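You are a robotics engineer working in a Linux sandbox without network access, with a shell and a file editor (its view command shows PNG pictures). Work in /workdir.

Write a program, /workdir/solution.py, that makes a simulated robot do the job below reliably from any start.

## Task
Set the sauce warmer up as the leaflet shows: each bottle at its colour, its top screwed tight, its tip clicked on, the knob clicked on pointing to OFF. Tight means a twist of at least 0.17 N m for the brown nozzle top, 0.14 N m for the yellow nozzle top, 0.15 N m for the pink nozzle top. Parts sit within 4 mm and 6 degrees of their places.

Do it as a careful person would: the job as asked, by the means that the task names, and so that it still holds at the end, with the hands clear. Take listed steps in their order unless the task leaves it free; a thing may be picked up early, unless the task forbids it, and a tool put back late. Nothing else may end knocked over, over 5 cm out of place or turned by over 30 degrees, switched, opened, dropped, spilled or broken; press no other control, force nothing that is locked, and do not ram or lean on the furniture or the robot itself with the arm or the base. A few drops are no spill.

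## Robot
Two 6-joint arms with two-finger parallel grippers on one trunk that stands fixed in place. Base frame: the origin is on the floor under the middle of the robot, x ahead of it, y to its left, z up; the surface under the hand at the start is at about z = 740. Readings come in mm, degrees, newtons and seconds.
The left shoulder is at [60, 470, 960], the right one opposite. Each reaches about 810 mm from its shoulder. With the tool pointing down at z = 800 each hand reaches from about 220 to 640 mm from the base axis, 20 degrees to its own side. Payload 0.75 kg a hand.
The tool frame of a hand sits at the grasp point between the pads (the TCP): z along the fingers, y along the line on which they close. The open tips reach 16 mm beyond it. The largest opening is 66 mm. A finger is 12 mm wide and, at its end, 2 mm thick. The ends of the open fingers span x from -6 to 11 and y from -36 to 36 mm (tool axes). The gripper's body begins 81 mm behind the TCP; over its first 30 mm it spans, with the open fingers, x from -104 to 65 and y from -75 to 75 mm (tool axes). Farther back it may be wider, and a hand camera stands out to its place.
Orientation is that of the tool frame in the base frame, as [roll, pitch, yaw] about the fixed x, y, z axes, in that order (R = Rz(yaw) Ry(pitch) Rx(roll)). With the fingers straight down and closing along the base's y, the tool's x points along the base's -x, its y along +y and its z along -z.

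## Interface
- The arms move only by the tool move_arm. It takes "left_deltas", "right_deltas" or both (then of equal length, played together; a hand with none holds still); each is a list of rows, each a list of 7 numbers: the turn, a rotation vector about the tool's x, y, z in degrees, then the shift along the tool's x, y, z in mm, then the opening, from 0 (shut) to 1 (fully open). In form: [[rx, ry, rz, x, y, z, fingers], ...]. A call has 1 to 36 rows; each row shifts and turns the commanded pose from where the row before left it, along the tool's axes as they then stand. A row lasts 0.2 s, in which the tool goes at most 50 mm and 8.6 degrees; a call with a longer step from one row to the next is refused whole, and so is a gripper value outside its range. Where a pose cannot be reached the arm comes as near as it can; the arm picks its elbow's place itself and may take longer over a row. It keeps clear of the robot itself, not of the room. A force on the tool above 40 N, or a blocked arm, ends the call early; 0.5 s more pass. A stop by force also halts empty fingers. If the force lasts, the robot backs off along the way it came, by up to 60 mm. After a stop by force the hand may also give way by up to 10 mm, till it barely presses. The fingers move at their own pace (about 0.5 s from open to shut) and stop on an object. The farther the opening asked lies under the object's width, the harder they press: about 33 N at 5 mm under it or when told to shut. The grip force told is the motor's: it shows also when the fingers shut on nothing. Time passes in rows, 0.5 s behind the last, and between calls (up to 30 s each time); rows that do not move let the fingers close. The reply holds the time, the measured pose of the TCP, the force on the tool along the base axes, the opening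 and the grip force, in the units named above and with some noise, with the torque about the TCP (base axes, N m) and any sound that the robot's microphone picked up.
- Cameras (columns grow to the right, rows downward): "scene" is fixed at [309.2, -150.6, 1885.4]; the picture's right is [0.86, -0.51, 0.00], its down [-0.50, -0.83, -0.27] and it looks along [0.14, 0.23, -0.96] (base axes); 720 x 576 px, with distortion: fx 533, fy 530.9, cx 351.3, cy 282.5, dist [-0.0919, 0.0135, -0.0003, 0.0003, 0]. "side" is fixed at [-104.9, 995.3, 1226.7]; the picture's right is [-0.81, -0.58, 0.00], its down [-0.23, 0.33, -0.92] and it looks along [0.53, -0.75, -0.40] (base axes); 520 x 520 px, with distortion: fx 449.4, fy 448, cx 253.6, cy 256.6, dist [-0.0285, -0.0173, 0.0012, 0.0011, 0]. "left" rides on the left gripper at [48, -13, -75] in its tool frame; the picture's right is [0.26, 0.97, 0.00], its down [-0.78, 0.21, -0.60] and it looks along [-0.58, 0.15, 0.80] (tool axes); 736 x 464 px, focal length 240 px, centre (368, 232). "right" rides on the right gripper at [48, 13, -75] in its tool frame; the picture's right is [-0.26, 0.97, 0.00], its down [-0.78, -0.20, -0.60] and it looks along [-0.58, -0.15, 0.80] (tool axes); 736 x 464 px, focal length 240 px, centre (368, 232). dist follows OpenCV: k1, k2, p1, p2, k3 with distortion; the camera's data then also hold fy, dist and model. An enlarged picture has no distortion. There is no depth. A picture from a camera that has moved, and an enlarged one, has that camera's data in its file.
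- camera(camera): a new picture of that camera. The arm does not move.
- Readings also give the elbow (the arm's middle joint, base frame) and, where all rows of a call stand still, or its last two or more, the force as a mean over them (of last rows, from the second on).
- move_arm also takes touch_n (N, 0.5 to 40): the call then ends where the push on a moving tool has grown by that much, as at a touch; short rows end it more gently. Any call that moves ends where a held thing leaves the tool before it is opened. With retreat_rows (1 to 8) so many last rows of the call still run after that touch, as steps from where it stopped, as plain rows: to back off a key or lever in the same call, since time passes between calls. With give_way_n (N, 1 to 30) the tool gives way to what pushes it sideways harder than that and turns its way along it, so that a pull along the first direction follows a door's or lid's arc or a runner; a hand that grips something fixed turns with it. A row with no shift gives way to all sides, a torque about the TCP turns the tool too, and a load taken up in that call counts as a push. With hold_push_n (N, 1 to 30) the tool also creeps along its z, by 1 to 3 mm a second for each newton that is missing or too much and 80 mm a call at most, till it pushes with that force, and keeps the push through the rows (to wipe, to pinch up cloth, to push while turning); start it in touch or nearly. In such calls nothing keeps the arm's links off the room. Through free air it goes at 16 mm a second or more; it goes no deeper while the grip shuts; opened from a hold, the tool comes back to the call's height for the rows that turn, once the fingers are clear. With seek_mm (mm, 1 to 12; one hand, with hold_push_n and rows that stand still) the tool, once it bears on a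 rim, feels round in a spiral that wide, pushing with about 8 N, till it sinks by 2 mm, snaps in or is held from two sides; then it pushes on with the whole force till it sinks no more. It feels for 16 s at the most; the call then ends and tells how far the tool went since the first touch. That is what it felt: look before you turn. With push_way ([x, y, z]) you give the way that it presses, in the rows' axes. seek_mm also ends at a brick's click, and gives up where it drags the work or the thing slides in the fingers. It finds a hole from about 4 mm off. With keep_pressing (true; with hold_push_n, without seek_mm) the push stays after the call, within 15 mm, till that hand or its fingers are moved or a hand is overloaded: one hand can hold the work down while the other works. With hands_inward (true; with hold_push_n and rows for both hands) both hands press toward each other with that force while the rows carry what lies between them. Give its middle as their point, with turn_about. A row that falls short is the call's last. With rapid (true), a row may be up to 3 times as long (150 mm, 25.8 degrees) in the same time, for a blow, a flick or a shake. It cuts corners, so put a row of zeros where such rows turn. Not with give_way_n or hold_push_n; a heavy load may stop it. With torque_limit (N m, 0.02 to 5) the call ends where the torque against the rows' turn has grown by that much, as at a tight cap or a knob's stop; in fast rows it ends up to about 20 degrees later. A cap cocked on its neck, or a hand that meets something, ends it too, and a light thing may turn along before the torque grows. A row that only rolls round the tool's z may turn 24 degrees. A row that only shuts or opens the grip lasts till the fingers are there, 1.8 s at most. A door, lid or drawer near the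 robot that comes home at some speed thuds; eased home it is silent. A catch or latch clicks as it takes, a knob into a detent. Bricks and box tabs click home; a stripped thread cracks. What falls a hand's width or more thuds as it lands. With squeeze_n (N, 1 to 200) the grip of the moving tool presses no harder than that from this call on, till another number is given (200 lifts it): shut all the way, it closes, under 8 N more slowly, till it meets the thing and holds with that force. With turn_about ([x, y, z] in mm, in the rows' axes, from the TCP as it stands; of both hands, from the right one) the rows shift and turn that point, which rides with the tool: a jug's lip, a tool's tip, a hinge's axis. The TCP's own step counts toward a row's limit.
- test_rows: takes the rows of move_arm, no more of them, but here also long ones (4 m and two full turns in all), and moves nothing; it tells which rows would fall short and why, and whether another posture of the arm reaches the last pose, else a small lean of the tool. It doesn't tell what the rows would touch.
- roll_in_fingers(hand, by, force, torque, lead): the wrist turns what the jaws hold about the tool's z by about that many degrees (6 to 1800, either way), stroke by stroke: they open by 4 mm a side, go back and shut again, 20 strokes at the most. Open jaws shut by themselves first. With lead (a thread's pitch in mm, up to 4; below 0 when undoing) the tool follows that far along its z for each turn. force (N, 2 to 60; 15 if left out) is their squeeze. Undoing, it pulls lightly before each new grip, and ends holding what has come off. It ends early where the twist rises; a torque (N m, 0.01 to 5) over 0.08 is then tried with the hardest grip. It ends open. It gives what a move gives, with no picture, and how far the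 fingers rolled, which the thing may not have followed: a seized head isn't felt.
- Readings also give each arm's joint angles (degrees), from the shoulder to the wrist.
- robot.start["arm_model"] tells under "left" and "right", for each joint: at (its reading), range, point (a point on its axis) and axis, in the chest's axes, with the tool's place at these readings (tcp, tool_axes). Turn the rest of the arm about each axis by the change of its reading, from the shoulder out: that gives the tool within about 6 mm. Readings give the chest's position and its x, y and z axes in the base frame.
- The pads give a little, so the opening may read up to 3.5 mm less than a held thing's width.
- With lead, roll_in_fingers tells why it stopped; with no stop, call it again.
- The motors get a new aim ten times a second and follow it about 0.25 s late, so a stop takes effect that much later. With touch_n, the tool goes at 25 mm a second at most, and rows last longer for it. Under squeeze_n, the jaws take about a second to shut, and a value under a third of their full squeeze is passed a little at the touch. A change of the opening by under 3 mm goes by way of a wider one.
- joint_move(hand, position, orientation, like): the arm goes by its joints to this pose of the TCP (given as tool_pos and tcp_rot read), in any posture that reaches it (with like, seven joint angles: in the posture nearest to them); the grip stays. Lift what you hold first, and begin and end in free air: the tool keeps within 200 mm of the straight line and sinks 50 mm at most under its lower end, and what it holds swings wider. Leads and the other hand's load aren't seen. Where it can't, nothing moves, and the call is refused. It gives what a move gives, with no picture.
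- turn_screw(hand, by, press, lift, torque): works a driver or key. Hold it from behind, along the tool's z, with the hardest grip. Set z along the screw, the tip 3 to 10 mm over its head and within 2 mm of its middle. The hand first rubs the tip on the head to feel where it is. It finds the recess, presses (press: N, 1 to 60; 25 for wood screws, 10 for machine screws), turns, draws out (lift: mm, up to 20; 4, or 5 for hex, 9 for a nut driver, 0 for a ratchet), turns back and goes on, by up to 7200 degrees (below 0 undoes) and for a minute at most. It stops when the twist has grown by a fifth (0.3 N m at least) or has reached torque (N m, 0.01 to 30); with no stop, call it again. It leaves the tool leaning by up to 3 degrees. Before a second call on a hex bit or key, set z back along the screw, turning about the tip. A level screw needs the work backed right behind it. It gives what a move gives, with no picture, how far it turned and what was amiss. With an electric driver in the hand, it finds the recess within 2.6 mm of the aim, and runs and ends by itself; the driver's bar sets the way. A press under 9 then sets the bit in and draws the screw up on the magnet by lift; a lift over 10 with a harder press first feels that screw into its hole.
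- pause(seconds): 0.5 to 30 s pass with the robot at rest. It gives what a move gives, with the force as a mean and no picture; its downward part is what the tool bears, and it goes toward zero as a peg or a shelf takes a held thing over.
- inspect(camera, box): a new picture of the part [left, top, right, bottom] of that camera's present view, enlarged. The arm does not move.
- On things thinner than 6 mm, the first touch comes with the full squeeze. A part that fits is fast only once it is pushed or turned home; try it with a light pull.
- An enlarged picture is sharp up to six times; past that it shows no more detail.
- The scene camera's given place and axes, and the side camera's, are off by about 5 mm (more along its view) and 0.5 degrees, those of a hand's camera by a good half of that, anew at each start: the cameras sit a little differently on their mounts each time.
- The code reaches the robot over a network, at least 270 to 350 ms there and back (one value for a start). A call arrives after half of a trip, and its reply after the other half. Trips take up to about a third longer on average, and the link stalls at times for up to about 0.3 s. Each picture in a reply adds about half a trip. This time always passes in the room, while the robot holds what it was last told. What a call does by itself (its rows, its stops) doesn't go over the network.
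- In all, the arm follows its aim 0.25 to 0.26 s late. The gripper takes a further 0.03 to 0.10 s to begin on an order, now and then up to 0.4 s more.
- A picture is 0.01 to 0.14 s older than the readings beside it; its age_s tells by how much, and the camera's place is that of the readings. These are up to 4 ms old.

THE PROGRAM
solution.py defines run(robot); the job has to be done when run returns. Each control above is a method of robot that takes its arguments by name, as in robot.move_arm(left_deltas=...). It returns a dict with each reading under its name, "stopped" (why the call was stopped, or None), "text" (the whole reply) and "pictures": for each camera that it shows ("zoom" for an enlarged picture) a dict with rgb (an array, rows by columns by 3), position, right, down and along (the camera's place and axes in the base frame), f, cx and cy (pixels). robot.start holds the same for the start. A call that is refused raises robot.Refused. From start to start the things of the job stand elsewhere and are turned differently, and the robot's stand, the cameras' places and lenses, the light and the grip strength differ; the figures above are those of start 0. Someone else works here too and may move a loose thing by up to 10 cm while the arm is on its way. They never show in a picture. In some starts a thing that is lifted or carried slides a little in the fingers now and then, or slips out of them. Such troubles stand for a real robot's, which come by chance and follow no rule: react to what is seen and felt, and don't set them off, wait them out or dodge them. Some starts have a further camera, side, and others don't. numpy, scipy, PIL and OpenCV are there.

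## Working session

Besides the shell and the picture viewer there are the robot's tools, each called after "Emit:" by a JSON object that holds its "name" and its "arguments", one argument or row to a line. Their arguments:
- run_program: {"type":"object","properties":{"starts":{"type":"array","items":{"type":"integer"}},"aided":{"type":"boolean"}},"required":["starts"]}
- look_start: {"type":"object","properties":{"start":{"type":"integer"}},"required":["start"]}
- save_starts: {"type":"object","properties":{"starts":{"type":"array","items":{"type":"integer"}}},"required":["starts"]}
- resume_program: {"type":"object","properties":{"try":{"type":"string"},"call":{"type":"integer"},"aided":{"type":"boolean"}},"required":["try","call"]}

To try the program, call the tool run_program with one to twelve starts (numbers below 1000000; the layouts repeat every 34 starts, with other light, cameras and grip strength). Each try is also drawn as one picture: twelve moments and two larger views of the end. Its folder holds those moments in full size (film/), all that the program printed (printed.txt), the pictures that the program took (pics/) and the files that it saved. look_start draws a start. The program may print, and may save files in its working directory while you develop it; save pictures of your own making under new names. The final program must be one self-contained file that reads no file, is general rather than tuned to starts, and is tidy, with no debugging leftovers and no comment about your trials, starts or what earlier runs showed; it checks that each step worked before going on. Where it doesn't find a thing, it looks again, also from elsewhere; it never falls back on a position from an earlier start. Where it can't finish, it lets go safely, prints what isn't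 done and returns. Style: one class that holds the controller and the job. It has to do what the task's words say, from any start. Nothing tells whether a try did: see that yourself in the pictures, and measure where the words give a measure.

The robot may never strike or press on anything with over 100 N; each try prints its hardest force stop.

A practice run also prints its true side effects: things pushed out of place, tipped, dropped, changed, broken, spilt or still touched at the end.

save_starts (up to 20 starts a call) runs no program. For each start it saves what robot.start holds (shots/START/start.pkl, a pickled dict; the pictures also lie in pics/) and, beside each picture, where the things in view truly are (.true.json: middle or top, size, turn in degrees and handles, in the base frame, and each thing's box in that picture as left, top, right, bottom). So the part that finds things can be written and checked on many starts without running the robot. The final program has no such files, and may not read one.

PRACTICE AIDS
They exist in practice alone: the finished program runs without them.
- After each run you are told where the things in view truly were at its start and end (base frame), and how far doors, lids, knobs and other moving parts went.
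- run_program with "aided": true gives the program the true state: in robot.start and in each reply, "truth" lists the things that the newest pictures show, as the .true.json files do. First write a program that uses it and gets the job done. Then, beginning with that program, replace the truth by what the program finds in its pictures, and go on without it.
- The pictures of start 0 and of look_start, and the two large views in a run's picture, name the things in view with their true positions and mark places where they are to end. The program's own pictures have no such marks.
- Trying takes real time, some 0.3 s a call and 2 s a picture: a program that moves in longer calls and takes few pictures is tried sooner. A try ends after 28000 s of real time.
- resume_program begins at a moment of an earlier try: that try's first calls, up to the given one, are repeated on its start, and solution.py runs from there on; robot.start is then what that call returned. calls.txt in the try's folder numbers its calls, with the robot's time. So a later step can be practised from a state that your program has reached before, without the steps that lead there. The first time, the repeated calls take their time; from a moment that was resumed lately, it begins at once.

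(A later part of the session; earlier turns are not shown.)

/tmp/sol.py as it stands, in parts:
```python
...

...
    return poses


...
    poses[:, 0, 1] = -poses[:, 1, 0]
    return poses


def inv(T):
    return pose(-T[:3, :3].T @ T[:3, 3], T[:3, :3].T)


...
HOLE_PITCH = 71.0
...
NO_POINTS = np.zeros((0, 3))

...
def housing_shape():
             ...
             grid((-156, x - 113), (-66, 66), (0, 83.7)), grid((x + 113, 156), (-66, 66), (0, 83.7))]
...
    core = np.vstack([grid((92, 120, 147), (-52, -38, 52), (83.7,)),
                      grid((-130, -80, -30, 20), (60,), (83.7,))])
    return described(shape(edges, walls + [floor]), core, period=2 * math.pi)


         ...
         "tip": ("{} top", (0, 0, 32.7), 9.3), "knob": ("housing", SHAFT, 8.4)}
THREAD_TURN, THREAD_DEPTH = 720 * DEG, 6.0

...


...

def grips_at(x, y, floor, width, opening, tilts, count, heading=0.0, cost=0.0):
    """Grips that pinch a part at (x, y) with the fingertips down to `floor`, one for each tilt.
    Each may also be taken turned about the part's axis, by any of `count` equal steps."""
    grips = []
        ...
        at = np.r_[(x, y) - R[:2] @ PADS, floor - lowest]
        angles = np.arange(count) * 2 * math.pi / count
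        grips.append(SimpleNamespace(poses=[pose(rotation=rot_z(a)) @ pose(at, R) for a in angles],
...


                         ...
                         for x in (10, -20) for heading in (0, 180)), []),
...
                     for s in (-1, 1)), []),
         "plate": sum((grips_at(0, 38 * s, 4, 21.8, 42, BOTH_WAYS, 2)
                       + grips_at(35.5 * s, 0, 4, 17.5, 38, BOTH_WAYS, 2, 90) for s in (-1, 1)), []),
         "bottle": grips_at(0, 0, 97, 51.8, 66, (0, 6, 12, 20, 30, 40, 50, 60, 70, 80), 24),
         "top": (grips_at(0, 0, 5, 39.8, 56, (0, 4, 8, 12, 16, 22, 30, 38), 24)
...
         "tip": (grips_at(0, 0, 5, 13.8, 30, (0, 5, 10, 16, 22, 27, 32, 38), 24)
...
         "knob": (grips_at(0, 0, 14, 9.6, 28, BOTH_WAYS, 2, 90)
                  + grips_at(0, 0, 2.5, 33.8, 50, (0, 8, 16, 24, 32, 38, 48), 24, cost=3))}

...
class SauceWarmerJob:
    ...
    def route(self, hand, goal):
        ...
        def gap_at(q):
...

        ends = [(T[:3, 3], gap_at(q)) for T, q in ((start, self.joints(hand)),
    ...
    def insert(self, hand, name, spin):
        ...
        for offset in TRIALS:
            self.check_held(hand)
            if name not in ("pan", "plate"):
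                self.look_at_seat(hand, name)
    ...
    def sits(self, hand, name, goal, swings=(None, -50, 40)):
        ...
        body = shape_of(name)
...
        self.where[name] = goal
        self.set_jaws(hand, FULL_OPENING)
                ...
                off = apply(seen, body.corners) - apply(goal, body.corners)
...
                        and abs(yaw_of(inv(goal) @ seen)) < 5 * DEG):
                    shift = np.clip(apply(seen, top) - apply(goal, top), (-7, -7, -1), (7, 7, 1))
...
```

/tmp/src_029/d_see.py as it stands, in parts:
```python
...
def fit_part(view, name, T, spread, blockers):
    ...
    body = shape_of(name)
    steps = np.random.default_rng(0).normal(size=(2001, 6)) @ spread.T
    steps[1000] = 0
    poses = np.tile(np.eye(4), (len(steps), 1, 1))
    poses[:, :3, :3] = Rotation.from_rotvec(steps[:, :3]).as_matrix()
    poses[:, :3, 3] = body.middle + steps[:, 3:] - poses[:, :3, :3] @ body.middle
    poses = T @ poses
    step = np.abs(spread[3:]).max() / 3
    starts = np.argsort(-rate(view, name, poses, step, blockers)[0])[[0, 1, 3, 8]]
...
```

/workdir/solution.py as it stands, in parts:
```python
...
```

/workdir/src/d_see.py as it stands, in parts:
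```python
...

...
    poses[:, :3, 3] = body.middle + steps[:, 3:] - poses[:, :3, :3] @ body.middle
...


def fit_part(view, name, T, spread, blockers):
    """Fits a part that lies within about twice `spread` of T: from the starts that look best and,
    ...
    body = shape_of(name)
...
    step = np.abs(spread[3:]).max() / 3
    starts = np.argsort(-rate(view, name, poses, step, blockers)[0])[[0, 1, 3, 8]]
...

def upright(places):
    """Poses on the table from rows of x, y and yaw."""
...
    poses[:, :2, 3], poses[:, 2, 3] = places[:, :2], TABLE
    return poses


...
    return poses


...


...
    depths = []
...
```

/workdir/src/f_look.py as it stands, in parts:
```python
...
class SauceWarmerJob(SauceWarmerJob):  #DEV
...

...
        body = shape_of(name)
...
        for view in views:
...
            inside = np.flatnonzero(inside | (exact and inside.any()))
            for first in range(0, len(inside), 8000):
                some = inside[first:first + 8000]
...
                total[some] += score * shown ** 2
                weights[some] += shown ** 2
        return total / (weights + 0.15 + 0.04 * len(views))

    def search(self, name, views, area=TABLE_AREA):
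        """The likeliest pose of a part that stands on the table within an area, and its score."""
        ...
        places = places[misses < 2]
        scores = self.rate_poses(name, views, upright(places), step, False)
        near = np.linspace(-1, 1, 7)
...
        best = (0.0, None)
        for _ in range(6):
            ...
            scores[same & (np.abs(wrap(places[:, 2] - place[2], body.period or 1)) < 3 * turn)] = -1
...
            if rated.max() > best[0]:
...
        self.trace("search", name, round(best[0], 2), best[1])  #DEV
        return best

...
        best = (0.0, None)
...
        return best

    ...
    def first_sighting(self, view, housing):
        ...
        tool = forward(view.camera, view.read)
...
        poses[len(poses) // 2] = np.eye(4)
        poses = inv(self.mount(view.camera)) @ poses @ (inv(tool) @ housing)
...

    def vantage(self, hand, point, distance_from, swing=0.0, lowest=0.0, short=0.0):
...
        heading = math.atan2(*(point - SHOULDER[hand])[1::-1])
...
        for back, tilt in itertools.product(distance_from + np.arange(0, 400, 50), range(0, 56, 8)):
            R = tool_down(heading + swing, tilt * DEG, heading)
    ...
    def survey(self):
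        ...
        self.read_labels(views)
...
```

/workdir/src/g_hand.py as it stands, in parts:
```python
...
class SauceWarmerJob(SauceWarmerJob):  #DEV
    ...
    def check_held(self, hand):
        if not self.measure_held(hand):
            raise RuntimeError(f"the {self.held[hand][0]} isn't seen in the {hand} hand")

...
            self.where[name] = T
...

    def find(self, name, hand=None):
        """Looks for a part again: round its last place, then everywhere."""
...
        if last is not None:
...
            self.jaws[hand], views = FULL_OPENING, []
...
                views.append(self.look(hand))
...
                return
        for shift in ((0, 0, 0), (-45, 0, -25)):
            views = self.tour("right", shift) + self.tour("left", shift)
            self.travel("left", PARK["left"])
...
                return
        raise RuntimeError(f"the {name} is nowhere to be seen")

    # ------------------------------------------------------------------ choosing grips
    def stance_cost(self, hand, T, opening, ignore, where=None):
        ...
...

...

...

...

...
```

```bash
cd /workdir && cp -r src /tmp/src_029 && cat > /tmp/e.py <<'E'
import sys; sys.path.insert(0,'/workdir/tools')
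from sub import sub
# ---- pictures
sub('d','''def fit_part(view''','''def scattered(body, T, spread, count):
    """Poses strewn round T by about `spread` (six steps as columns), with T itself in the middle."""
    steps = np.random.default_rng(0).normal(size=(count, 6)) @ spread.T
    steps[count // 2] = 0
    poses = turns(steps[:, :3])
    poses[:, :3, 3] = body.middle + steps[:, 3:] - poses[:, :3, :3] @ body.middle
    return T @ poses


def fit_part(view''')
sub('d','''    steps = np.random.default_rng(0).normal(size=(2001, 6)) @ spread.T
    steps[1000] = 0
    poses = np.tile(np.eye(4), (len(steps), 1, 1))
    poses[:, :3, :3] = Rotation.from_rotvec(steps[:, :3]).as_matrix()
    poses[:, :3, 3] = body.middle + steps[:, 3:] - poses[:, :3, :3] @ body.middle
    poses = T @ poses
    step =''','''    poses = scattered(body, T, spread, 2001)
    step =''')
s=open('/workdir/src/d_see.py').read()
s=s[:s.index('def upright(')]+'''def upright(places):
    """Poses on the table from rows of x, y and yaw."""
    poses = spins(places[:, 2])
    poses[:, :2, 3], poses[:, 2, 3] = places[:, :2], TABLE
    return poses


def tumbled(name, places, rng):
    """Poses over places (x, y, yaw) of a part that has fallen: level, on its side or aslant."""
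    count, body = len(places), shape_of(name)
    tilts = rng.normal(size=(count, 3)) * (22 * DEG, 18 * DEG, 0) * (rng.random((count, 3)) < 0.4)
    tilts[:, int(bool(body.profile.size))] += rng.choice(LYING[kind_of(name)], count) * DEG
    poses = upright(places) @ np.float32(turns(tilts))
    if name == "knob":
        poses = poses @ spins(rng.uniform(0, 2 * math.pi, count))
    poses[:, :2, 3] -= (poses[:, :3, :3] @ body.middle)[:, :2]
    return poses


def relief(where):
    """The heights of the table and the things on it, as a picture of a pixel a mm from RELIEF_CORNER."""
    heights = np.full((1800, 1000), TABLE, np.float32)
    solids = [apply(T, solid) for name, T in where.items() if name != "leaflet"
              for solid in shape_of(name).solids]
    for solid in sorted(solids, key=lambda corners: corners[:, 2].max()):
        outline = cv2.convexHull(np.int32(np.round(solid[:, :2] - RELIEF_CORNER)))
        cv2.fillConvexPoly(heights, outline, solid[:, 2].max())
    return heights


def buried(heights, body, poses):
    """How deep the body lies in the relief under each pose; below 0 it floats."""
    points = body.edges[::math.ceil(len(body.edges) / 70), :3]
    depths = []
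    for first in range(0, len(poses), 8000):
        placed = placed_at(poses[first:first + 8000], points)
        under = cv2.remap(heights, placed[..., :2] - RELIEF_CORNER, None, cv2.INTER_NEAREST)
        depths.append(np.max(under - placed[..., 2], axis=1))
    return np.concatenate(depths)
'''
open('/workdir/src/d_see.py','w').write(s)
sub('a','''def inv(T):''','''def turns(vectors):
    """Many poses at once, from rotation vectors."""
    poses = np.tile(np.eye(4), (len(vectors), 1, 1))
    poses[:, :3, :3] = Rotation.from_rotvec(vectors).as_matrix()
    return poses


def spins(angles):
    """Many poses at once, from turns about z."""
    poses = np.tile(np.eye(4, dtype=np.float32), (len(angles), 1, 1))
    poses[:, 0, 0] = poses[:, 1, 1] = np.cos(angles)
    poses[:, 1, 0] = np.sin(angles)
    poses[:, 0, 1] = -poses[:, 1, 0]
    return poses


def inv(T):''')
sub('c','def grips_at(x, y, floor, width, opening, tilts, spins,','def grips_at(x, y, floor, width, opening, tilts, count,')
sub('c','by any of `spins` equal','by any of `count` equal')
sub('c','np.arange(spins) * 2 * math.pi / spins','np.arange(count) * 2 * math.pi / count')
sub('c','''THREAD_TURN, THREAD_DEPTH = 720 * DEG, 6.0
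''','''THREAD_TURN, THREAD_DEPTH = 720 * DEG, 6.0

# For each kind: the tilts (degrees) at which it may come to rest on something level.
LYING = {"pan": (0, 0, 0, 90, -90), "plate": (0,), "bottle": (0, 90, 90), "top": (0, 90, 122),
         "tip": (0, 90), "knob": (0, 90)}
''')
sub('c','''NO_POINTS =''','''RELIEF_CORNER = np.float32([0, -800])
NO_POINTS =''')
sub('c','''    core = np.vstack([grid((92, 120, 147)''','''    floor = grid((-156, 156), (-66, 66), (0, WELL[2] - 1))
    core = np.vstack([grid((92, 120, 147)''')
sub('c','described(shape(edges, walls), core','described(shape(edges, walls + [floor]), core')
sub('c','''         "pan": sum((grips_at(0, y, 66, 1.4, 30, BOTH_WAYS, 2) for y in (-45.8, 45.8)), []),
''','''         "pan": sum((grips_at(0, 45.8 * s, 66, 1.4, 30, BOTH_WAYS, 2)
                     + grips_at(110.7 * s, 0, 62, 1.4, 30, (35, -35, 45, -45), 2, 90, 15)
                     for s in (-1, 1)), []),
''')
sub('c','(0, 4, 8, 12, 16, 22, 30, 38), 24),','(0, 4, 8, 12, 16, 22, 30, 38), 24)\n                 + grips_at(0, 0, 3, 39.8, 56, (48, 80), 24, cost=15)),')
sub('c','"top": grips_at','"top": (grips_at')
sub('c','(0, 5, 10, 16, 22, 27, 32, 38), 24),','(0, 5, 10, 16, 22, 27, 32, 38), 24)\n                 + grips_at(0, 0, 3, 13.8, 30, (48, 70), 24, cost=15)),')
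sub('c','"tip": grips_at','"tip": (grips_at')
sub('c','(0, 8, 16, 24, 32, 38), 24, cost=3))','(0, 8, 16, 24, 32, 38, 48), 24, cost=3))')
# ---- searching
s=open('/workdir/src/f_look.py').read()
a=s.index('    def rate_places');b=s.index('    def search(')
s=s[:a]+'''    def rate_poses(self, name, views, poses, step, exact):
        """How well the part, at each of the poses, fits all the views together. Exact rating is for
        poses that lie close together."""
        body = shape_of(name)
        total, weights = np.zeros(len(poses)), np.zeros(len(poses))
        middles = placed_at(poses, body.middle[None])[:, 0]
        for view in views:
            back, blockers = inv(self.eye(view)), self.blockers(view, name)
            ahead = apply(back, middles)
            inside = np.abs(project(view, ahead) / view.image.shape[1::-1] - 0.5).max(1) < 0.6
            if not exact and body.bound < 40:
                inside[inside] = in_sight(ahead[inside], blockers)
            inside = np.flatnonzero(inside | (exact and inside.any()))
            for first in range(0, len(inside), 8000):
                some = inside[first:first + 8000]
                seen = np.float32(back) @ poses[some]
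                if body.profile.size and not exact:
                    to_eye = -np.einsum("nij,ni->nj", seen[:, :3, :3], seen[:, :3, 3])
                    seen = seen @ spins(np.arctan2(to_eye[:, 1], to_eye[:, 0]))
                score, shown = rate(view, name, seen, step, blockers if exact else None)
                total[some] += score * shown ** 2
                weights[some] += shown ** 2
        return total / (weights + 0.15 + 0.04 * len(views))

'''+s[b:]
open('/workdir/src/f_look.py','w').write(s)
sub('f','self.rate_places(name, views, places, step, False)','self.rate_poses(name, views, upright(places), step, False)')
sub('f','''        turns = (np.arange(-15, 16) * 12 * DEG if name == "knob"
                 else near * turn if body.period else [0.0])
''','''        yaws = np.arange(-15, 16) * 12 * DEG if name == "knob" else near * turn if body.period else [0.0]
''')
sub('f','''            close = place + grid(near * step, near * step, turns)
            rated = self.rate_places(name, views, close, step / 2.5, True)
            if rated.max() > best[0]:
                best = (float(rated.max()), upright(close)[rated.argmax()].astype(float))
        self.trace("search", name, round(best[0], 2), best[1])  #DEV
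        return best
''','''            close = upright(place + grid(near * step, near * step, yaws))
            rated = self.rate_poses(name, views, close, step / 2.5, True)
            if rated.max() > best[0]:
                best = (float(rated.max()), close[rated.argmax()].astype(float))
        self.trace("search", name, round(best[0], 2), best[1])  #DEV
        return best

    def search_fallen(self, name, views, area, last):
        """The likeliest pose, and its score, of a part that may lie any way up on the table or on
        other things, most likely near its last pose."""
        body, rng, count = shape_of(name), np.random.default_rng(len(self.missed)), 80000
        step = float(np.clip(body.radius / 3.5, 4, 10))
        heights = relief({other: T for other, T in self.where.items() if other != name})
        strewn = rng.normal(size=(count, 3)) * (35, 35, math.pi if body.profile.size else 0.25)
        places = np.vstack([strewn + np.r_[apply(last, body.middle)[:2], yaw_of(last)],
                            rng.uniform(*np.transpose([*area, (0, 2 * math.pi)]), (count, 3))])
        poses = tumbled(name, places, rng)
        poses[:, 2, 3] += buried(heights, body, poses)
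        scores = self.rate_poses(name, views, poses, step, False)
        ends = placed_at(poses, body.middle + np.array([0 * UP, body.bound / 2 * UP]))
        alike = [other for other in PARTS if kind_of(other) == kind_of(name) and other not in self.fitted]
        starts = [self.seat(other) for other in alike if holder_of(other) in self.fitted + ["housing"]]
        for _ in range(16):
            starts.append(poses[scores.argmax()].astype(float))
            scores[np.abs(ends - ends[scores.argmax()]).max((1, 2)) < 1.5 * step] = -1
        best = (0.0, None)
        for T in starts:
            for size in (0.8, 0.5, 0.3, 0.15):
                spread = np.diag([1 / body.bound] * 2 + [bool(body.period) / body.radius] + [1] * 3)
                close = scattered(body, T, size * step * spread, 401)
                rated = self.rate_poses(name, views, close, max(size, 0.4) * step, True)
                T = close[rated.argmax()]
            depth = buried(cv2.erode(heights, np.ones((11, 11))), body, T[None])[0]
            depth = min(buried(cv2.dilate(heights, np.ones((11, 11))), body, T[None])[0], max(depth, 0))
            seated = any(np.abs(T - seat)[:3, 3].max() < 6 for seat in starts[:-16])
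            score = rated.max() - (0 if seated else 0.01 * max(abs(depth) - 4, 0))
            self.candidate(score, rated.max(), depth, T)  #DEV
            best = max(best, (score, T), key=lambda pair: pair[0])
        self.trace("search fallen", name, round(best[0], 2), best[1])  #DEV
        return best
''')
sub('f','''        turns = Rotation.from_rotvec(grid(*[np.arange(-9, 9.1, 1.2) * DEG] * 2, np.arange(-9, 10, 1.5) * DEG))
        poses = np.tile(np.eye(4), (len(turns), 1, 1))
        poses[:, :3, :3] = turns.as_matrix()
''','''        poses = turns(grid(*[np.arange(-9, 9.1, 1.2) * DEG] * 2, np.arange(-9, 10, 1.5) * DEG))
''')
sub('f','''swing=0.0, lowest=0.0):
        """A clear pose from which the hand's camera sees a point, as nearly from above as may be."""
        heading = math.atan2(*(point - SHOULDER[hand])[1::-1])
''','''swing=0.0, lowest=0.0, short=0.0):
        """A clear pose from which the hand's camera sees a point, as nearly from above as may be;
        the tool points `short` of it."""
        heading = math.atan2(*(point - SHOULDER[hand])[1::-1])
        point = point - short * rot_z(heading + swing)[:, 0]
''')
s=open('/workdir/src/g_hand.py').read()
a=s.index('    def find(');b=s.index('    # ------------------------------------------------------------------ choosing grips')
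s=s[:a]+'''    def spot(self, name, views, area, last, least):
        """Notes where the views show a part, if they do so with more than the least score."""
        self.keep(name, views, area, last)  #DEV
        score, T = self.search(name, views, area)
        if name != "housing" and (last is not None or T is not None):
            other, fallen = self.search_fallen(name, views, area, T if last is None else last)
            if other > score + 0.03 and (T is None or np.abs(fallen - T)[:3, 3].max() > 6 or fallen[2, 2] < 0.9):
                score, T = other, fallen
        if score > least:
            self.where[name] = T
            self.fallen.pop(name, None)
        return score > least

    def find(self, name, hand=None):
        """Looks for a part again: round its last place, then everywhere."""
        last = self.fallen.get(name, self.where.get(name))
        if last is not None:
            middle = np.r_[apply(last, shape_of(name).middle)[:2], TABLE]
            hand = hand or min(HANDS, key=lambda h: np.linalg.norm(middle - SHOULDER[h]))
            self.jaws[hand], views = FULL_OPENING, []
            for swing in (-70, 0, 70):
                lowest = 1020 if name in self.fallen or shape_of(name).bound > 40 else 900
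                self.travel(hand, self.vantage(hand, middle, 190, swing * DEG, lowest, 50))
                views.append(self.look(hand))
            if self.spot(name, views, [(v - 130, v + 130) for v in middle[:2]], last, 0.36):
                return
        for shift in ((0, 0, 0), (-45, 0, -25)):
            views = self.tour("right", shift) + self.tour("left", shift)
            self.travel("left", PARK["left"])
            if self.spot(name, views + [self.look("scene")], TABLE_AREA, last, 0.27):
                return
        raise RuntimeError(f"the {name} is nowhere to be seen")

'''+s[b:]
open('/workdir/src/g_hand.py','w').write(s)
# ---- gripping what lies aslant
sub('g','''        if gap < 2:
            return np.inf
        return (12 / gap + max''','''        if gap < 2 or np.min(balls[:, 2] - balls[:, 3]) < TABLE - 1.5:
            return np.inf
        return (12 / gap + 15 * abs(T[2, 1]) + max''')
sub('g','''        above = self.raised(hand, T, max(T[2, 3] + 18, seen[2, 3] + min(body.height, 26) + 10))
''','''        above = shifted(T, self.where[name][:3, 2] * (25, 25, 0)) if name == "pan" else T
        above = self.raised(hand, above, max(T[2, 3] + 18, seen[2, 3] + min(body.height, 26) + 10))
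''')
sub('g','''        if (abs(yaw_of(inv(before) @ seen)) > 20 * DEG
''','''        if (abs(yaw_of(inv(before) @ seen)) > 20 * DEG
''')
sub('g','''        self.check_held(plan.hand)
        return True
''','''        if self.measure_held(plan.hand):
            return True
        self.glide(plan.hand, T, 4)
        self.let_go(plan.hand, plan.grip.opening)
        self.find(name, plan.hand)
        return False
''')
sub('g','''        self.check_held(hand)
        T = spot @''','''        self.measure_held(hand)
        T = spot @''')
sub('e','''            return self.clearance(self.arm_balls(hand, q, opening, self.held.get(hand)))
''','''            balls = self.arm_balls(hand, q, opening, self.held.get(hand))
            return min(self.clearance(balls), np.min(balls[:, 2] - balls[:, 3]) - TABLE + 12)
''')
s=open('/workdir/src/g_hand.py').read()
a=s.index('    def clear_ahead(');b=s.index('    def fetch(')
s=s[:a]+'''    def trapped(self):
        """The parts that the empty warmer keeps the hands from."""
        return [name for name in self.loose() if not self.fitted and self.where[name][2, 2] > 0.99
                and self.effort(name, self.standing()) > 12 > self.effort(name, {name: None})]

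    def clear_ahead(self):
        """Moves aside the parts that the filled warmer would put out of reach. For those that even
        the empty one does, it is slid aside and back."""
        for _ in range(3):
            goal, in_way = self.plan_slide(self.trapped()) if self.trapped() else (None, [])
            if goal is not None:
                for name in in_way:
                    self.move_aside(name, apply(goal, (60, 0, 0)))
                self.home = self.where["housing"] if self.home is None else self.home
                if not self.slide_warmer(goal):
                    raise RuntimeError("the warmer doesn't slide aside")
            for name in self.loose():
                where = {other: T for other, T in self.outlook(name).items()
                         if not other.startswith("loose") and other not in PARTS[PARTS.index(name):]}
                later = self.effort(name, where)
                if later > 9 and self.effort(name, self.standing()) < later - 3:
                    self.make_room(name)
                    self.move_aside(name)
            if not self.trapped():
                break
        if self.home is not None and not self.slide_warmer(self.home):
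            print("Not done: the warmer isn't quite back where it stood.")
        self.home = None

'''+s[b:]
open('/workdir/src/g_hand.py','w').write(s)
sub('h','''off[:, 2].max() < 4
''','''off[:, 2].max() < proud
''')
sub('h','''        top = body.height * UP
''','''        top, proud = body.height * UP, min(0.56 * SEATS[kind_of(name)][2], 8)
''')
sub('/workdir/tools/devjob.py','''    def save(s,tag):''','''    def candidate(s,*a): pass
    def keep(s,name,views,area,last):
        if os.getcwd()=='/workdir': return
        V=[{**{k:x for k,x in vars(v).items() if k not in('layers','image','free')},'png':cv2.imencode('.png',np.clip(v.image*s.white[v.camera]+.5,0,255).astype(np.uint8))[1]} for v in views]
        T=s.true(name,cam=views[-1].camera) if 'truth' in s.robot.r.start else {}
        pickle.dump(({k:v for k,v in vars(s).items() if k not in('robot','views')},name,V,area,last,T.get(name)),open('spot_%04d.pkl'%s.robot.n,'wb'))
    def save(s,tag):''')
sub('f','''        self.views = views  #DEV
''','''        if getattr(self, "log", None) is not None: self.views = views  #DEV
''')
E
python3 /tmp/e.py && python3 tools/build.py /tmp/sol.py && (python3 -c "
import sys,resource; sys.argv=['x','024_start8']; sys.path.insert(0,'tools')
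exec(open('tools/replay.py').read()); print('peak MB',resource.getrusage(0).ru_maxrss/1e3)" | cut -c1-260 & python3 tools/plancheck.py 8 31 24 13; wait)
```

```text
2030 lines; longest 113
8 >bto:l4/2 SLIDE[  0. -80.] >bti:l32/9 SLIDE[ 0. 80.] l0/5 l0/1 >bbo:r0/2 l0/1 r40/7 r30/4 l0/1 >yto:r0/3 l0/2 r30/6(l22,120;l12,40) l0/1 l22/4 l38/6 r16/7 13s
024_start8 hohou 0.58 lelea 0.60 plpla 0.50 papan 0.53 pibot 0.49 yebot 0.56 brbot 0.51 pitop 0.60 yetop 0.61 brtop 0.56 knkno 0.60 pitip 0.56 yetip 0.61 brtip 0.44
    81 93.90 [-1.1 0.4 -0.3 4.0 -0.6 -3.5] [0.1 -0.2 0.2 0.5 -1.9 0.4]
    first [0.85 0.80 0.84 0.94 0.91 0.82 0.83 0.83] [0.96 0.77 0.54 0.57 0.66 1.00 0.80 0.77]
    first [0.46 0.49 0.48 0.47 0.50 0.52 0.35 0.40] [0.91 0.68 0.65 0.73 0.71 1.00 0.81 0.78]
    labels [4.2 0.0 0.0 0.0 7.8 0.0 0.0 0.0 6.1] {'brown': -1, 'yellow': 0, 'pink': 1}
ERR hohou(1,2,1d) papan(1,3,-0d) plpla(1,2,1d) brbot(5,2) yebot(3,3) pibot(4,2) brtop(3,1) brtip(3,3) yetop(3,2) yetip(2,2) pitop(4,2) pitip(3,1) knkno(2,2,5d) lelea(3,3,1d)
peak MB 699.928
31 SLIDE[-30. -60.] >bti:l16/7 >ybo:r12/4 >pti:r32/12 SLIDE[30. 60.] l0/4 l0/1 >bbo:r20/5 l0/1 l0/1 r30/5 l4/2 >yto:r0/2 l0/1 r30/6(l12,104;l8,40) l0/1 l38/6 l22/4 >kkn:l0/9 r16/7 20s
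24 >ybo:l30/5 >yti:l0/6 l0/5 l0/1 >bbo:r40/6 l0/1 l0/1 >pbo:r20/4 l0/1 l16/3 l22/4 >pto:r0/3 l0/1 l38/5 l0/2 l0/3 l16/10 15s
13 l0/5 l0/1 >bbo:r30/5 l0/1 >ybo:r60/10 l0/1 >pbo:r40/9 l6/2 l30/4 >yto:r4/2 l0/1 >pto:r0/3 l12/2(l12,136;l8,40) >bti:r0/2 l0/1 l16/3 l10/3 l24/11 10s
```

```bash
cd /workdir && ls && wc -l src/*.py && cat tools/devsol.sh
```

```text
pics
runs
shots
solution.py
src
start0
tools
view
   129 src/a_kin.py
   118 src/b_shape.py
   203 src/c_parts.py
   342 src/d_see.py
   273 src/e_ctrl.py
   304 src/f_look.py
   401 src/g_hand.py
   310 src/h_job.py
  2080 total
#!/bin/bash
# devsol.sh [state] : makes solution.py the logging stub
printf "import sys; sys.path.insert(0,'/workdir/tools')\nfrom devjob import *\ndef run(robot): main(robot${1:+,'$1'})\n" > /workdir/solution.py
```

```bash
cd /workdir && cat src/h_job.py
```

```text
from g_hand import *  #DEV
class SauceWarmerJob(SauceWarmerJob):  #DEV

    # ------------------------------------------------------------------ putting a part in its place
    def find_warmer(self):
        """Measures the housing with a free hand; what is fitted in it has moved along with it."""
        hand = min(HANDS, key=lambda h: np.linalg.norm(self.where["housing"][:3, 3] - SHOULDER[h]))
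        for swing in (-40, 30, -10):
            before = self.where["housing"]
            self.jaws[hand] = FULL_OPENING
            self.travel(hand, self.vantage(hand, apply(before, WELL), 170, swing * DEG))
            seen = self.measure(hand, "housing", 3.0, 0.4, 1.2)
            if seen is None:
                self.find("housing", hand)
            else:
                self.where["housing"] = seen
            if np.abs(apply(self.where["housing"], SHAFT) - apply(before, SHAFT)).max() > 3:
                for name in self.fitted:
                    self.where[name] = self.where["housing"] @ inv(before) @ self.where[name]
            if seen is not None:
                return hand
        raise RuntimeError("the warmer can't be made out")

    def look_at_seat(self, hand, name):
        """Measures again what the held part goes into, as far as the hand's camera sees it."""
        holder, depth = holder_of(name), SEATS[kind_of(name)][2]
        around = apply(self.seat(name), grid((-70, 70), (-70, 70), (depth,))) if name == "knob" else None
        seen = self.measure(hand, holder, 2.5, 0.4, 1.0, around)
        if seen is not None:
            self.where[holder] = seen
        elif not self.retrying:
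            raise RuntimeError(f"the {holder} isn't where it was")

    def lower(self, hand, q, shifts, **options):
        """Shifts the held part from where joint angles q put it: down by the shoulder alone and
        sideways by the light joints, so that the others' friction doesn't lead it astray."""
        T, axes, points = forward(hand, q, True)
        J = np.cross(axes, (T @ self.held[hand][1])[:3, 3] - points).T
        turns = np.c_[np.linalg.pinv(J * [1, 1, 0, 1, 1, 0])[:, :2], np.eye(6)[1] / J[2, 1]]
        return self.follow(hand, q + np.array(shifts) @ turns.T, **options)

    def enter(self, hand, mouth):
        """Sets the held part into a mouth at this height, circling on the rim until it sinks."""
        feet = shape_of(self.held[hand][0]).corners * [1, 1, 0]

        def height():
            return apply(self.tool(hand) @ self.held[hand][1], feet)[:, 2].max()

        q, start = self.joints(hand), height()
        self.ways[hand][:] = 0
        stopped = self.lower(hand, q, np.outer(np.arange(1, 6) / 5, (mouth - 7 - start) * UP))
        for circles in (*SPIRAL, None):
            self.measure_held(hand)
            self.rep(f"sunk {mouth - height():.1f} off {((self.tool(hand) @ self.held[hand][1]) - self.seat(self.held[hand][0]))[:2, 3]}", hand)  #DEV
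            if mouth - height() > 3.8 or "snap" in self.heard:
                return True
            if stopped or circles is None:
                return False
            stopped = self.lower(hand, q, circles + (height() - 6 - start) * UP, rest=0)

    def press_home(self, hand, name, goal):
        """Takes a part that has entered its seat all the way down; tells whether it got there."""
        placed = self.tool(hand) @ self.held[hand][1]
        q, left = self.joints(hand), placed[2, 3] - goal[2, 3]
        if kind_of(name) in ("tip", "knob"):
            for push in (3, 8, 13, 18):
                if "snap" in self.heard or self.lower(hand, q, [-left * UP] * 2, push=(push - 2.5, push)):
                    break
                self.rep(f"click {push} {((self.tool(hand) @ self.held[hand][1]) - goal)[:3, 3]}", hand)  #DEV
            return "snap" in self.heard
        if left > 10:
            T = pose([*placed[:2, 3], goal[2, 3] - 4], goal[:3, :3])
            self.glide(hand, T @ inv(self.held[hand][1]), 5)
        else:
            self.lower(hand, q, [-left * UP], push=4)
        self.rep(f"home {((self.tool(hand) @ self.held[hand][1]) - goal)[:3, 3]}", hand)  #DEV
        return (self.tool(hand) @ self.held[hand][1])[2, 3] < goal[2, 3] + 8

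    def insert(self, hand, name, spin):
        """Lowers the held part into its seat, turned by `spin`, and presses it home."""
        kind = kind_of(name)
        depth = SEATS[kind][2]
        for offset in TRIALS:
            self.check_held(hand)
            if name not in ("pan", "plate"):
                self.look_at_seat(hand, name)
            goal = self.seat(name) @ spin
            above = shifted(goal, offset + (depth + 4) * UP) @ inv(self.held[hand][1])
            self.glide(hand, above, 5, learn=0.5)
            self.settle(hand, above, 0.7, 2.5)
            self.heard = ""
            if self.enter(hand, goal[2, 3] + depth) and self.press_home(hand, name, goal):
                return
            self.relax(hand)
            self.glide(hand, shifted(self.tool(hand), 12 * UP), 4, rest=0)
            self.glide(hand, self.raised(hand, above, above[2, 3] + LOOK_GAP[kind]))
        raise RuntimeError(f"the {name} doesn't go in")

    def sits(self, hand, name, goal, swings=(None, -50, 40)):
        """Looks, from several sides if need be, whether a part sits at its goal; notes where it is."""
        body = shape_of(name)
        top, proud = body.height * UP, min(0.56 * SEATS[kind_of(name)][2], 8)
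        self.where[name] = goal
        self.set_jaws(hand, FULL_OPENING)
        for swing in swings:
            if swing is not None:
                self.travel(hand, self.vantage(hand, apply(goal, top), 60, swing * DEG))
            seen = self.measure(hand, name, 2.5, 1.5, 2.0)
            if seen is not None:
                off = apply(seen, body.corners) - apply(goal, body.corners)
                self.trace("seated", name, off.mean(0), off[:, 2].max(), yaw_of(inv(goal) @ seen) / DEG)  #DEV
                if (np.linalg.norm(off.mean(0)[:2]) < 7 and off[:, 2].max() < proud
                        and abs(yaw_of(inv(goal) @ seen)) < 5 * DEG):
                    shift = np.clip(apply(seen, top) - apply(goal, top), (-7, -7, -1), (7, 7, 1))
                    self.where[name] = pose(goal[:3, 3] + shift, rot_z(yaw_of(seen)))
                    return True
        return False

    def check_seated(self, hand, name, **options):
        """Where a part doesn't sit right, notes how it lies so that it is fitted anew. A top that
        lies on its neck may stay, since screwing draws it straight."""
        goal = self.seat(name)
        if self.sits(hand, name, goal, **options):
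            return
        self.where[name] = shifted(goal, min(SEATS[kind_of(name)][2], 12) / 2 * UP)
        seen = self.measure(hand, name, 6, 5, 5)
        if seen is not None and name in self.turned:
            self.where[name] = goal
            return
        self.fitted.remove(name)
        self.turned.pop(name, None)
        self.where[name] = seen
        if seen is None:
            del self.where[name]
        raise RuntimeError(f"the {name} doesn't sit in its place")

    def place(self, name):
        """Fetches a part and puts it in its place."""
        kind = kind_of(name)
        plan = self.fetch(name)
        hand, spin = plan.hand, inv(self.seat(name)) @ plan.goal
        T = plan.goal @ inv(self.held[hand][1])
        self.travel(hand, self.raised(hand, T, T[2, 3] + SEATS[kind][2] + LOOK_GAP[kind]), 30)
        self.insert(hand, name, spin)
        self.fitted.append(name)
        if kind == "top":
            self.turned[name] = 0.0
        self.relax(hand)
        self.let_go(hand, min(plan.grip.opening, plan.grip.width + 14))
        self.check_seated(hand, name)

    # ------------------------------------------------------------------ screwing
    def plan_stroke(self, name, angles, hands=HANDS):
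        """A clockwise stroke on a top, through as many of the angles and with as little tilt as may
        be: its hand and that hand's poses in the top's frame."""
        best = SimpleNamespace(worth=0)
        for grip, hand in itertools.product(GRIPS["top"], hands):
            out = self.where[name][:3, 3] - SHOULDER[hand]
            headings = math.atan2(out[1], out[0]) - yaw_of(self.where[name]) - angles
            poses = [pose(rotation=rot_z(heading)) @ grip.poses[0] @ pose(PADS * (1, 0, 0))
                     for heading in headings]
            clear = [self.stance_cost(hand, self.where[name] @ P, grip.opening, gripped_with(name))
                     < np.inf and self.reach(hand, self.where[name] @ P, 25) is not None for P in poses]
            for good, run in itertools.groupby(zip(clear, poses), lambda pair: pair[0]):
                run = [P for _, P in run]
                worth = good * (len(run) - 3) / (1 + 2 * grip.cost)
                if worth > best.worth:
                    best = SimpleNamespace(worth=worth, hand=hand, poses=run, step=angles[1] - angles[0],
                                           short=angles is SHORT_STROKE, slip=0.15 + grip.cost / 15)
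        if not best.worth:
            raise RuntimeError(f"no hand can turn the {name}")
        return best

    def turn(self, name, stroke, push, twist):
        """One stroke on a top, pressing it down, until a twist is met. Tells why it stopped."""
        def sunk(rows):
            shares = np.minimum((self.turned[name] + stroke.step * np.array([0, rows])) / THREAD_TURN, 1)
            return shifted(self.where[name], THREAD_DEPTH * (shares[0] - shares[1]) * UP)

        hand, poses = stroke.hand, stroke.poses
        self.glide(hand, self.where[name] @ poses[0], 9, learn=0.5)
        self.settle(hand, self.where[name] @ poses[0], 1.3, 1.5, 3)
        self.set_jaws(hand, 0)
        if abs(self.opening(hand) + 1 - GRIPS["top"][0].width) > 3:
            raise RuntimeError(f"the fingers missed the {name}")
        path = np.array([inverse(hand, sunk(k) @ P) for k, P in enumerate(poses)])
        path = self.joints(hand) + (path - path[0]) * ([1, 0, 0, 1, 0, 1] if stroke.short else 1)
        self.ways[hand][1:3] = 1
        stopped = self.follow(hand, path[[0] * 8], rest=0, push=push * np.linspace(0.1, 1, 8) ** 0.7)
        self.rep("pressed", hand)  #DEV
        stopped = stopped or self.follow(hand, path[1:], rest=0, push=push, since=path[0],
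                                         torque_limit=twist)
        reached = int(np.argmin(np.abs(path[:, 5] - self.joints(hand)[5])))
        self.where[name] = sunk(reached)
        self.turned[name] += reached * stroke.step
        self.rep(f"turned {self.turned[name] / DEG:.0f} push {push:.0f} {(self.tool(hand) - self.where[name] @ poses[reached])[:3, 3]}", hand)  #DEV
        self.relax(hand)
        self.set_jaws(hand, STROKE_OPENING)
        lifted = shifted(self.where[name], 2 * UP)
        self.follow(hand, [inverse(hand, lifted @ P) for P in poses[reached::-1]])
        self.thread(name)  #DEV
        return stopped or ""

    def screw(self, name):
        """Runs a top down its thread in long strokes. Then tightens it in short ones, pressing hard
        so that its bottle stands firm, until the twist asked for has been met three times."""
        long = self.plan_stroke(name, LONG_STROKE)
        hand, tight = long.hand, TIGHT[colour_of(name)]
        short = self.plan_stroke(name, SHORT_STROKE, [hand])
        self.trace("stroke", hand, len(long.poses), len(short.poses), long.poses[0], short.poses[0])  #DEV
        self.thread(name)  #DEV
        self.jaws[hand] = FULL_OPENING
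        self.travel(hand, self.hover(hand, name, self.where[name] @ short.poses[0]))
        self.sits(hand, name, self.where[name], [None])
        self.jaws[hand] = STROKE_OPENING
        self.travel(hand, self.hover(hand, name, self.where[name] @ long.poses[0]))
        for _ in range(20):
            if self.turned[name] < THREAD_TURN * (1 + long.slip):
                self.turn(name, long, 5.0, tight + 0.08)
        push, met = 13.0, 0
        for attempt in range(14):
            if attempt in (5, 7, 9, 11) and not met:
                self.turn(name, long, 8.0, tight + 0.08)
            stopped = self.turn(name, short, push, tight + np.interp(attempt, (2, 5), (0.08, 0.02)))
            met += "torque" in stopped
            push += 0.5 if "torque" in stopped else -2 if stopped else 1.5
            if met == 3:
                break
        self.glide(hand, self.hover(hand, name, self.tool(hand)), 8)
        if met < 3 or not self.sits(hand, name, shifted(self.seat(name), -THREAD_DEPTH * UP)):
            self.turned[name] = 0.75 * THREAD_TURN
            self.where[name] = shifted(self.seat(name), -0.75 * THREAD_DEPTH * UP)
            raise RuntimeError(f"the {name} doesn't get tight")
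        del self.turned[name]

    # ------------------------------------------------------------------ the job
    def undone(self):
        return [name for name in PARTS if name not in self.fitted or name in self.turned]

    def next_part(self):
        """The next part in the leaflet's order; of those in one step, one that is easy to take."""
        step = [name for name in self.undone() if kind_of(name) == kind_of(self.undone()[0])]
        return next(itertools.chain(self.turned, (name for name in step if name in self.where
                                                  and self.effort(name) < 9), step))

    def assemble(self):
        """Does what is left of the job, and looks over the parts that were clicked on."""
        if not self.holes:
            self.survey()
            self.save("survey")  #DEV
        hand = self.find_warmer()
        while self.undone():
            if len(self.fitted) in (0, 2):
                self.clear_ahead()
            name = self.next_part()
            if name not in self.fitted:
                self.place(name)
                self.save(name)  #DEV
            if name in self.turned:
                self.screw(name)
                self.save("tight " + name)  #DEV
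            self.retrying = False
        for name in PARTS[-4:]:
            self.check_seated(hand, name, swings=(0, -50, 40))

    def free_hands(self):
        """Ends any push, lifts the hands clear and puts down what they still hold."""
        for hand in HANDS:
            if np.linalg.norm((self.tool(hand) - PARK[hand])[:3, 3]) < 60:
                continue
            self.relax(hand)
            if hand in self.held and not self.measure_held(hand) and self.opening(hand) < 4:
                self.lose(hand)
            if "housing" not in self.where and hand in self.held:
                self.let_go(hand, GRIPS["housing"][0].opening)
            elif hand in self.held:
                self.put_aside(hand)
            else:
                self.set_jaws(hand, self.opening(hand) + 14)
                T = self.tool(hand)
                self.glide(hand, self.raised(hand, T, T[2, 3] + 50), 8)

    def work(self):
        """Does the job, beginning again after a mishap until one step has failed several times."""
        mishaps = []
        while mishaps.count(self.undone()) < 4 and len(mishaps) < 14:
            try:
                if self.retrying:
                    self.free_hands()
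                self.assemble()
                break
            except (RuntimeError, self.robot.Refused) as mishap:
                print(f"Trouble: {mishap}.")
                self.failed()  #DEV
                mishaps.append(self.undone())
                self.retrying, self.missed = True, []
        for _ in range(3):
            try:
                self.free_hands()
                for hand in HANDS:
                    self.travel(hand, PARK[hand])
                break
            except (RuntimeError, self.robot.Refused) as mishap:
                print(f"Trouble: {mishap}.")
        for name in self.undone():
            print(f"Not done: the {name} isn't {'tight' if name in self.turned else 'fitted'}.")


def run(robot):
    SauceWarmerJob(robot).work()
```

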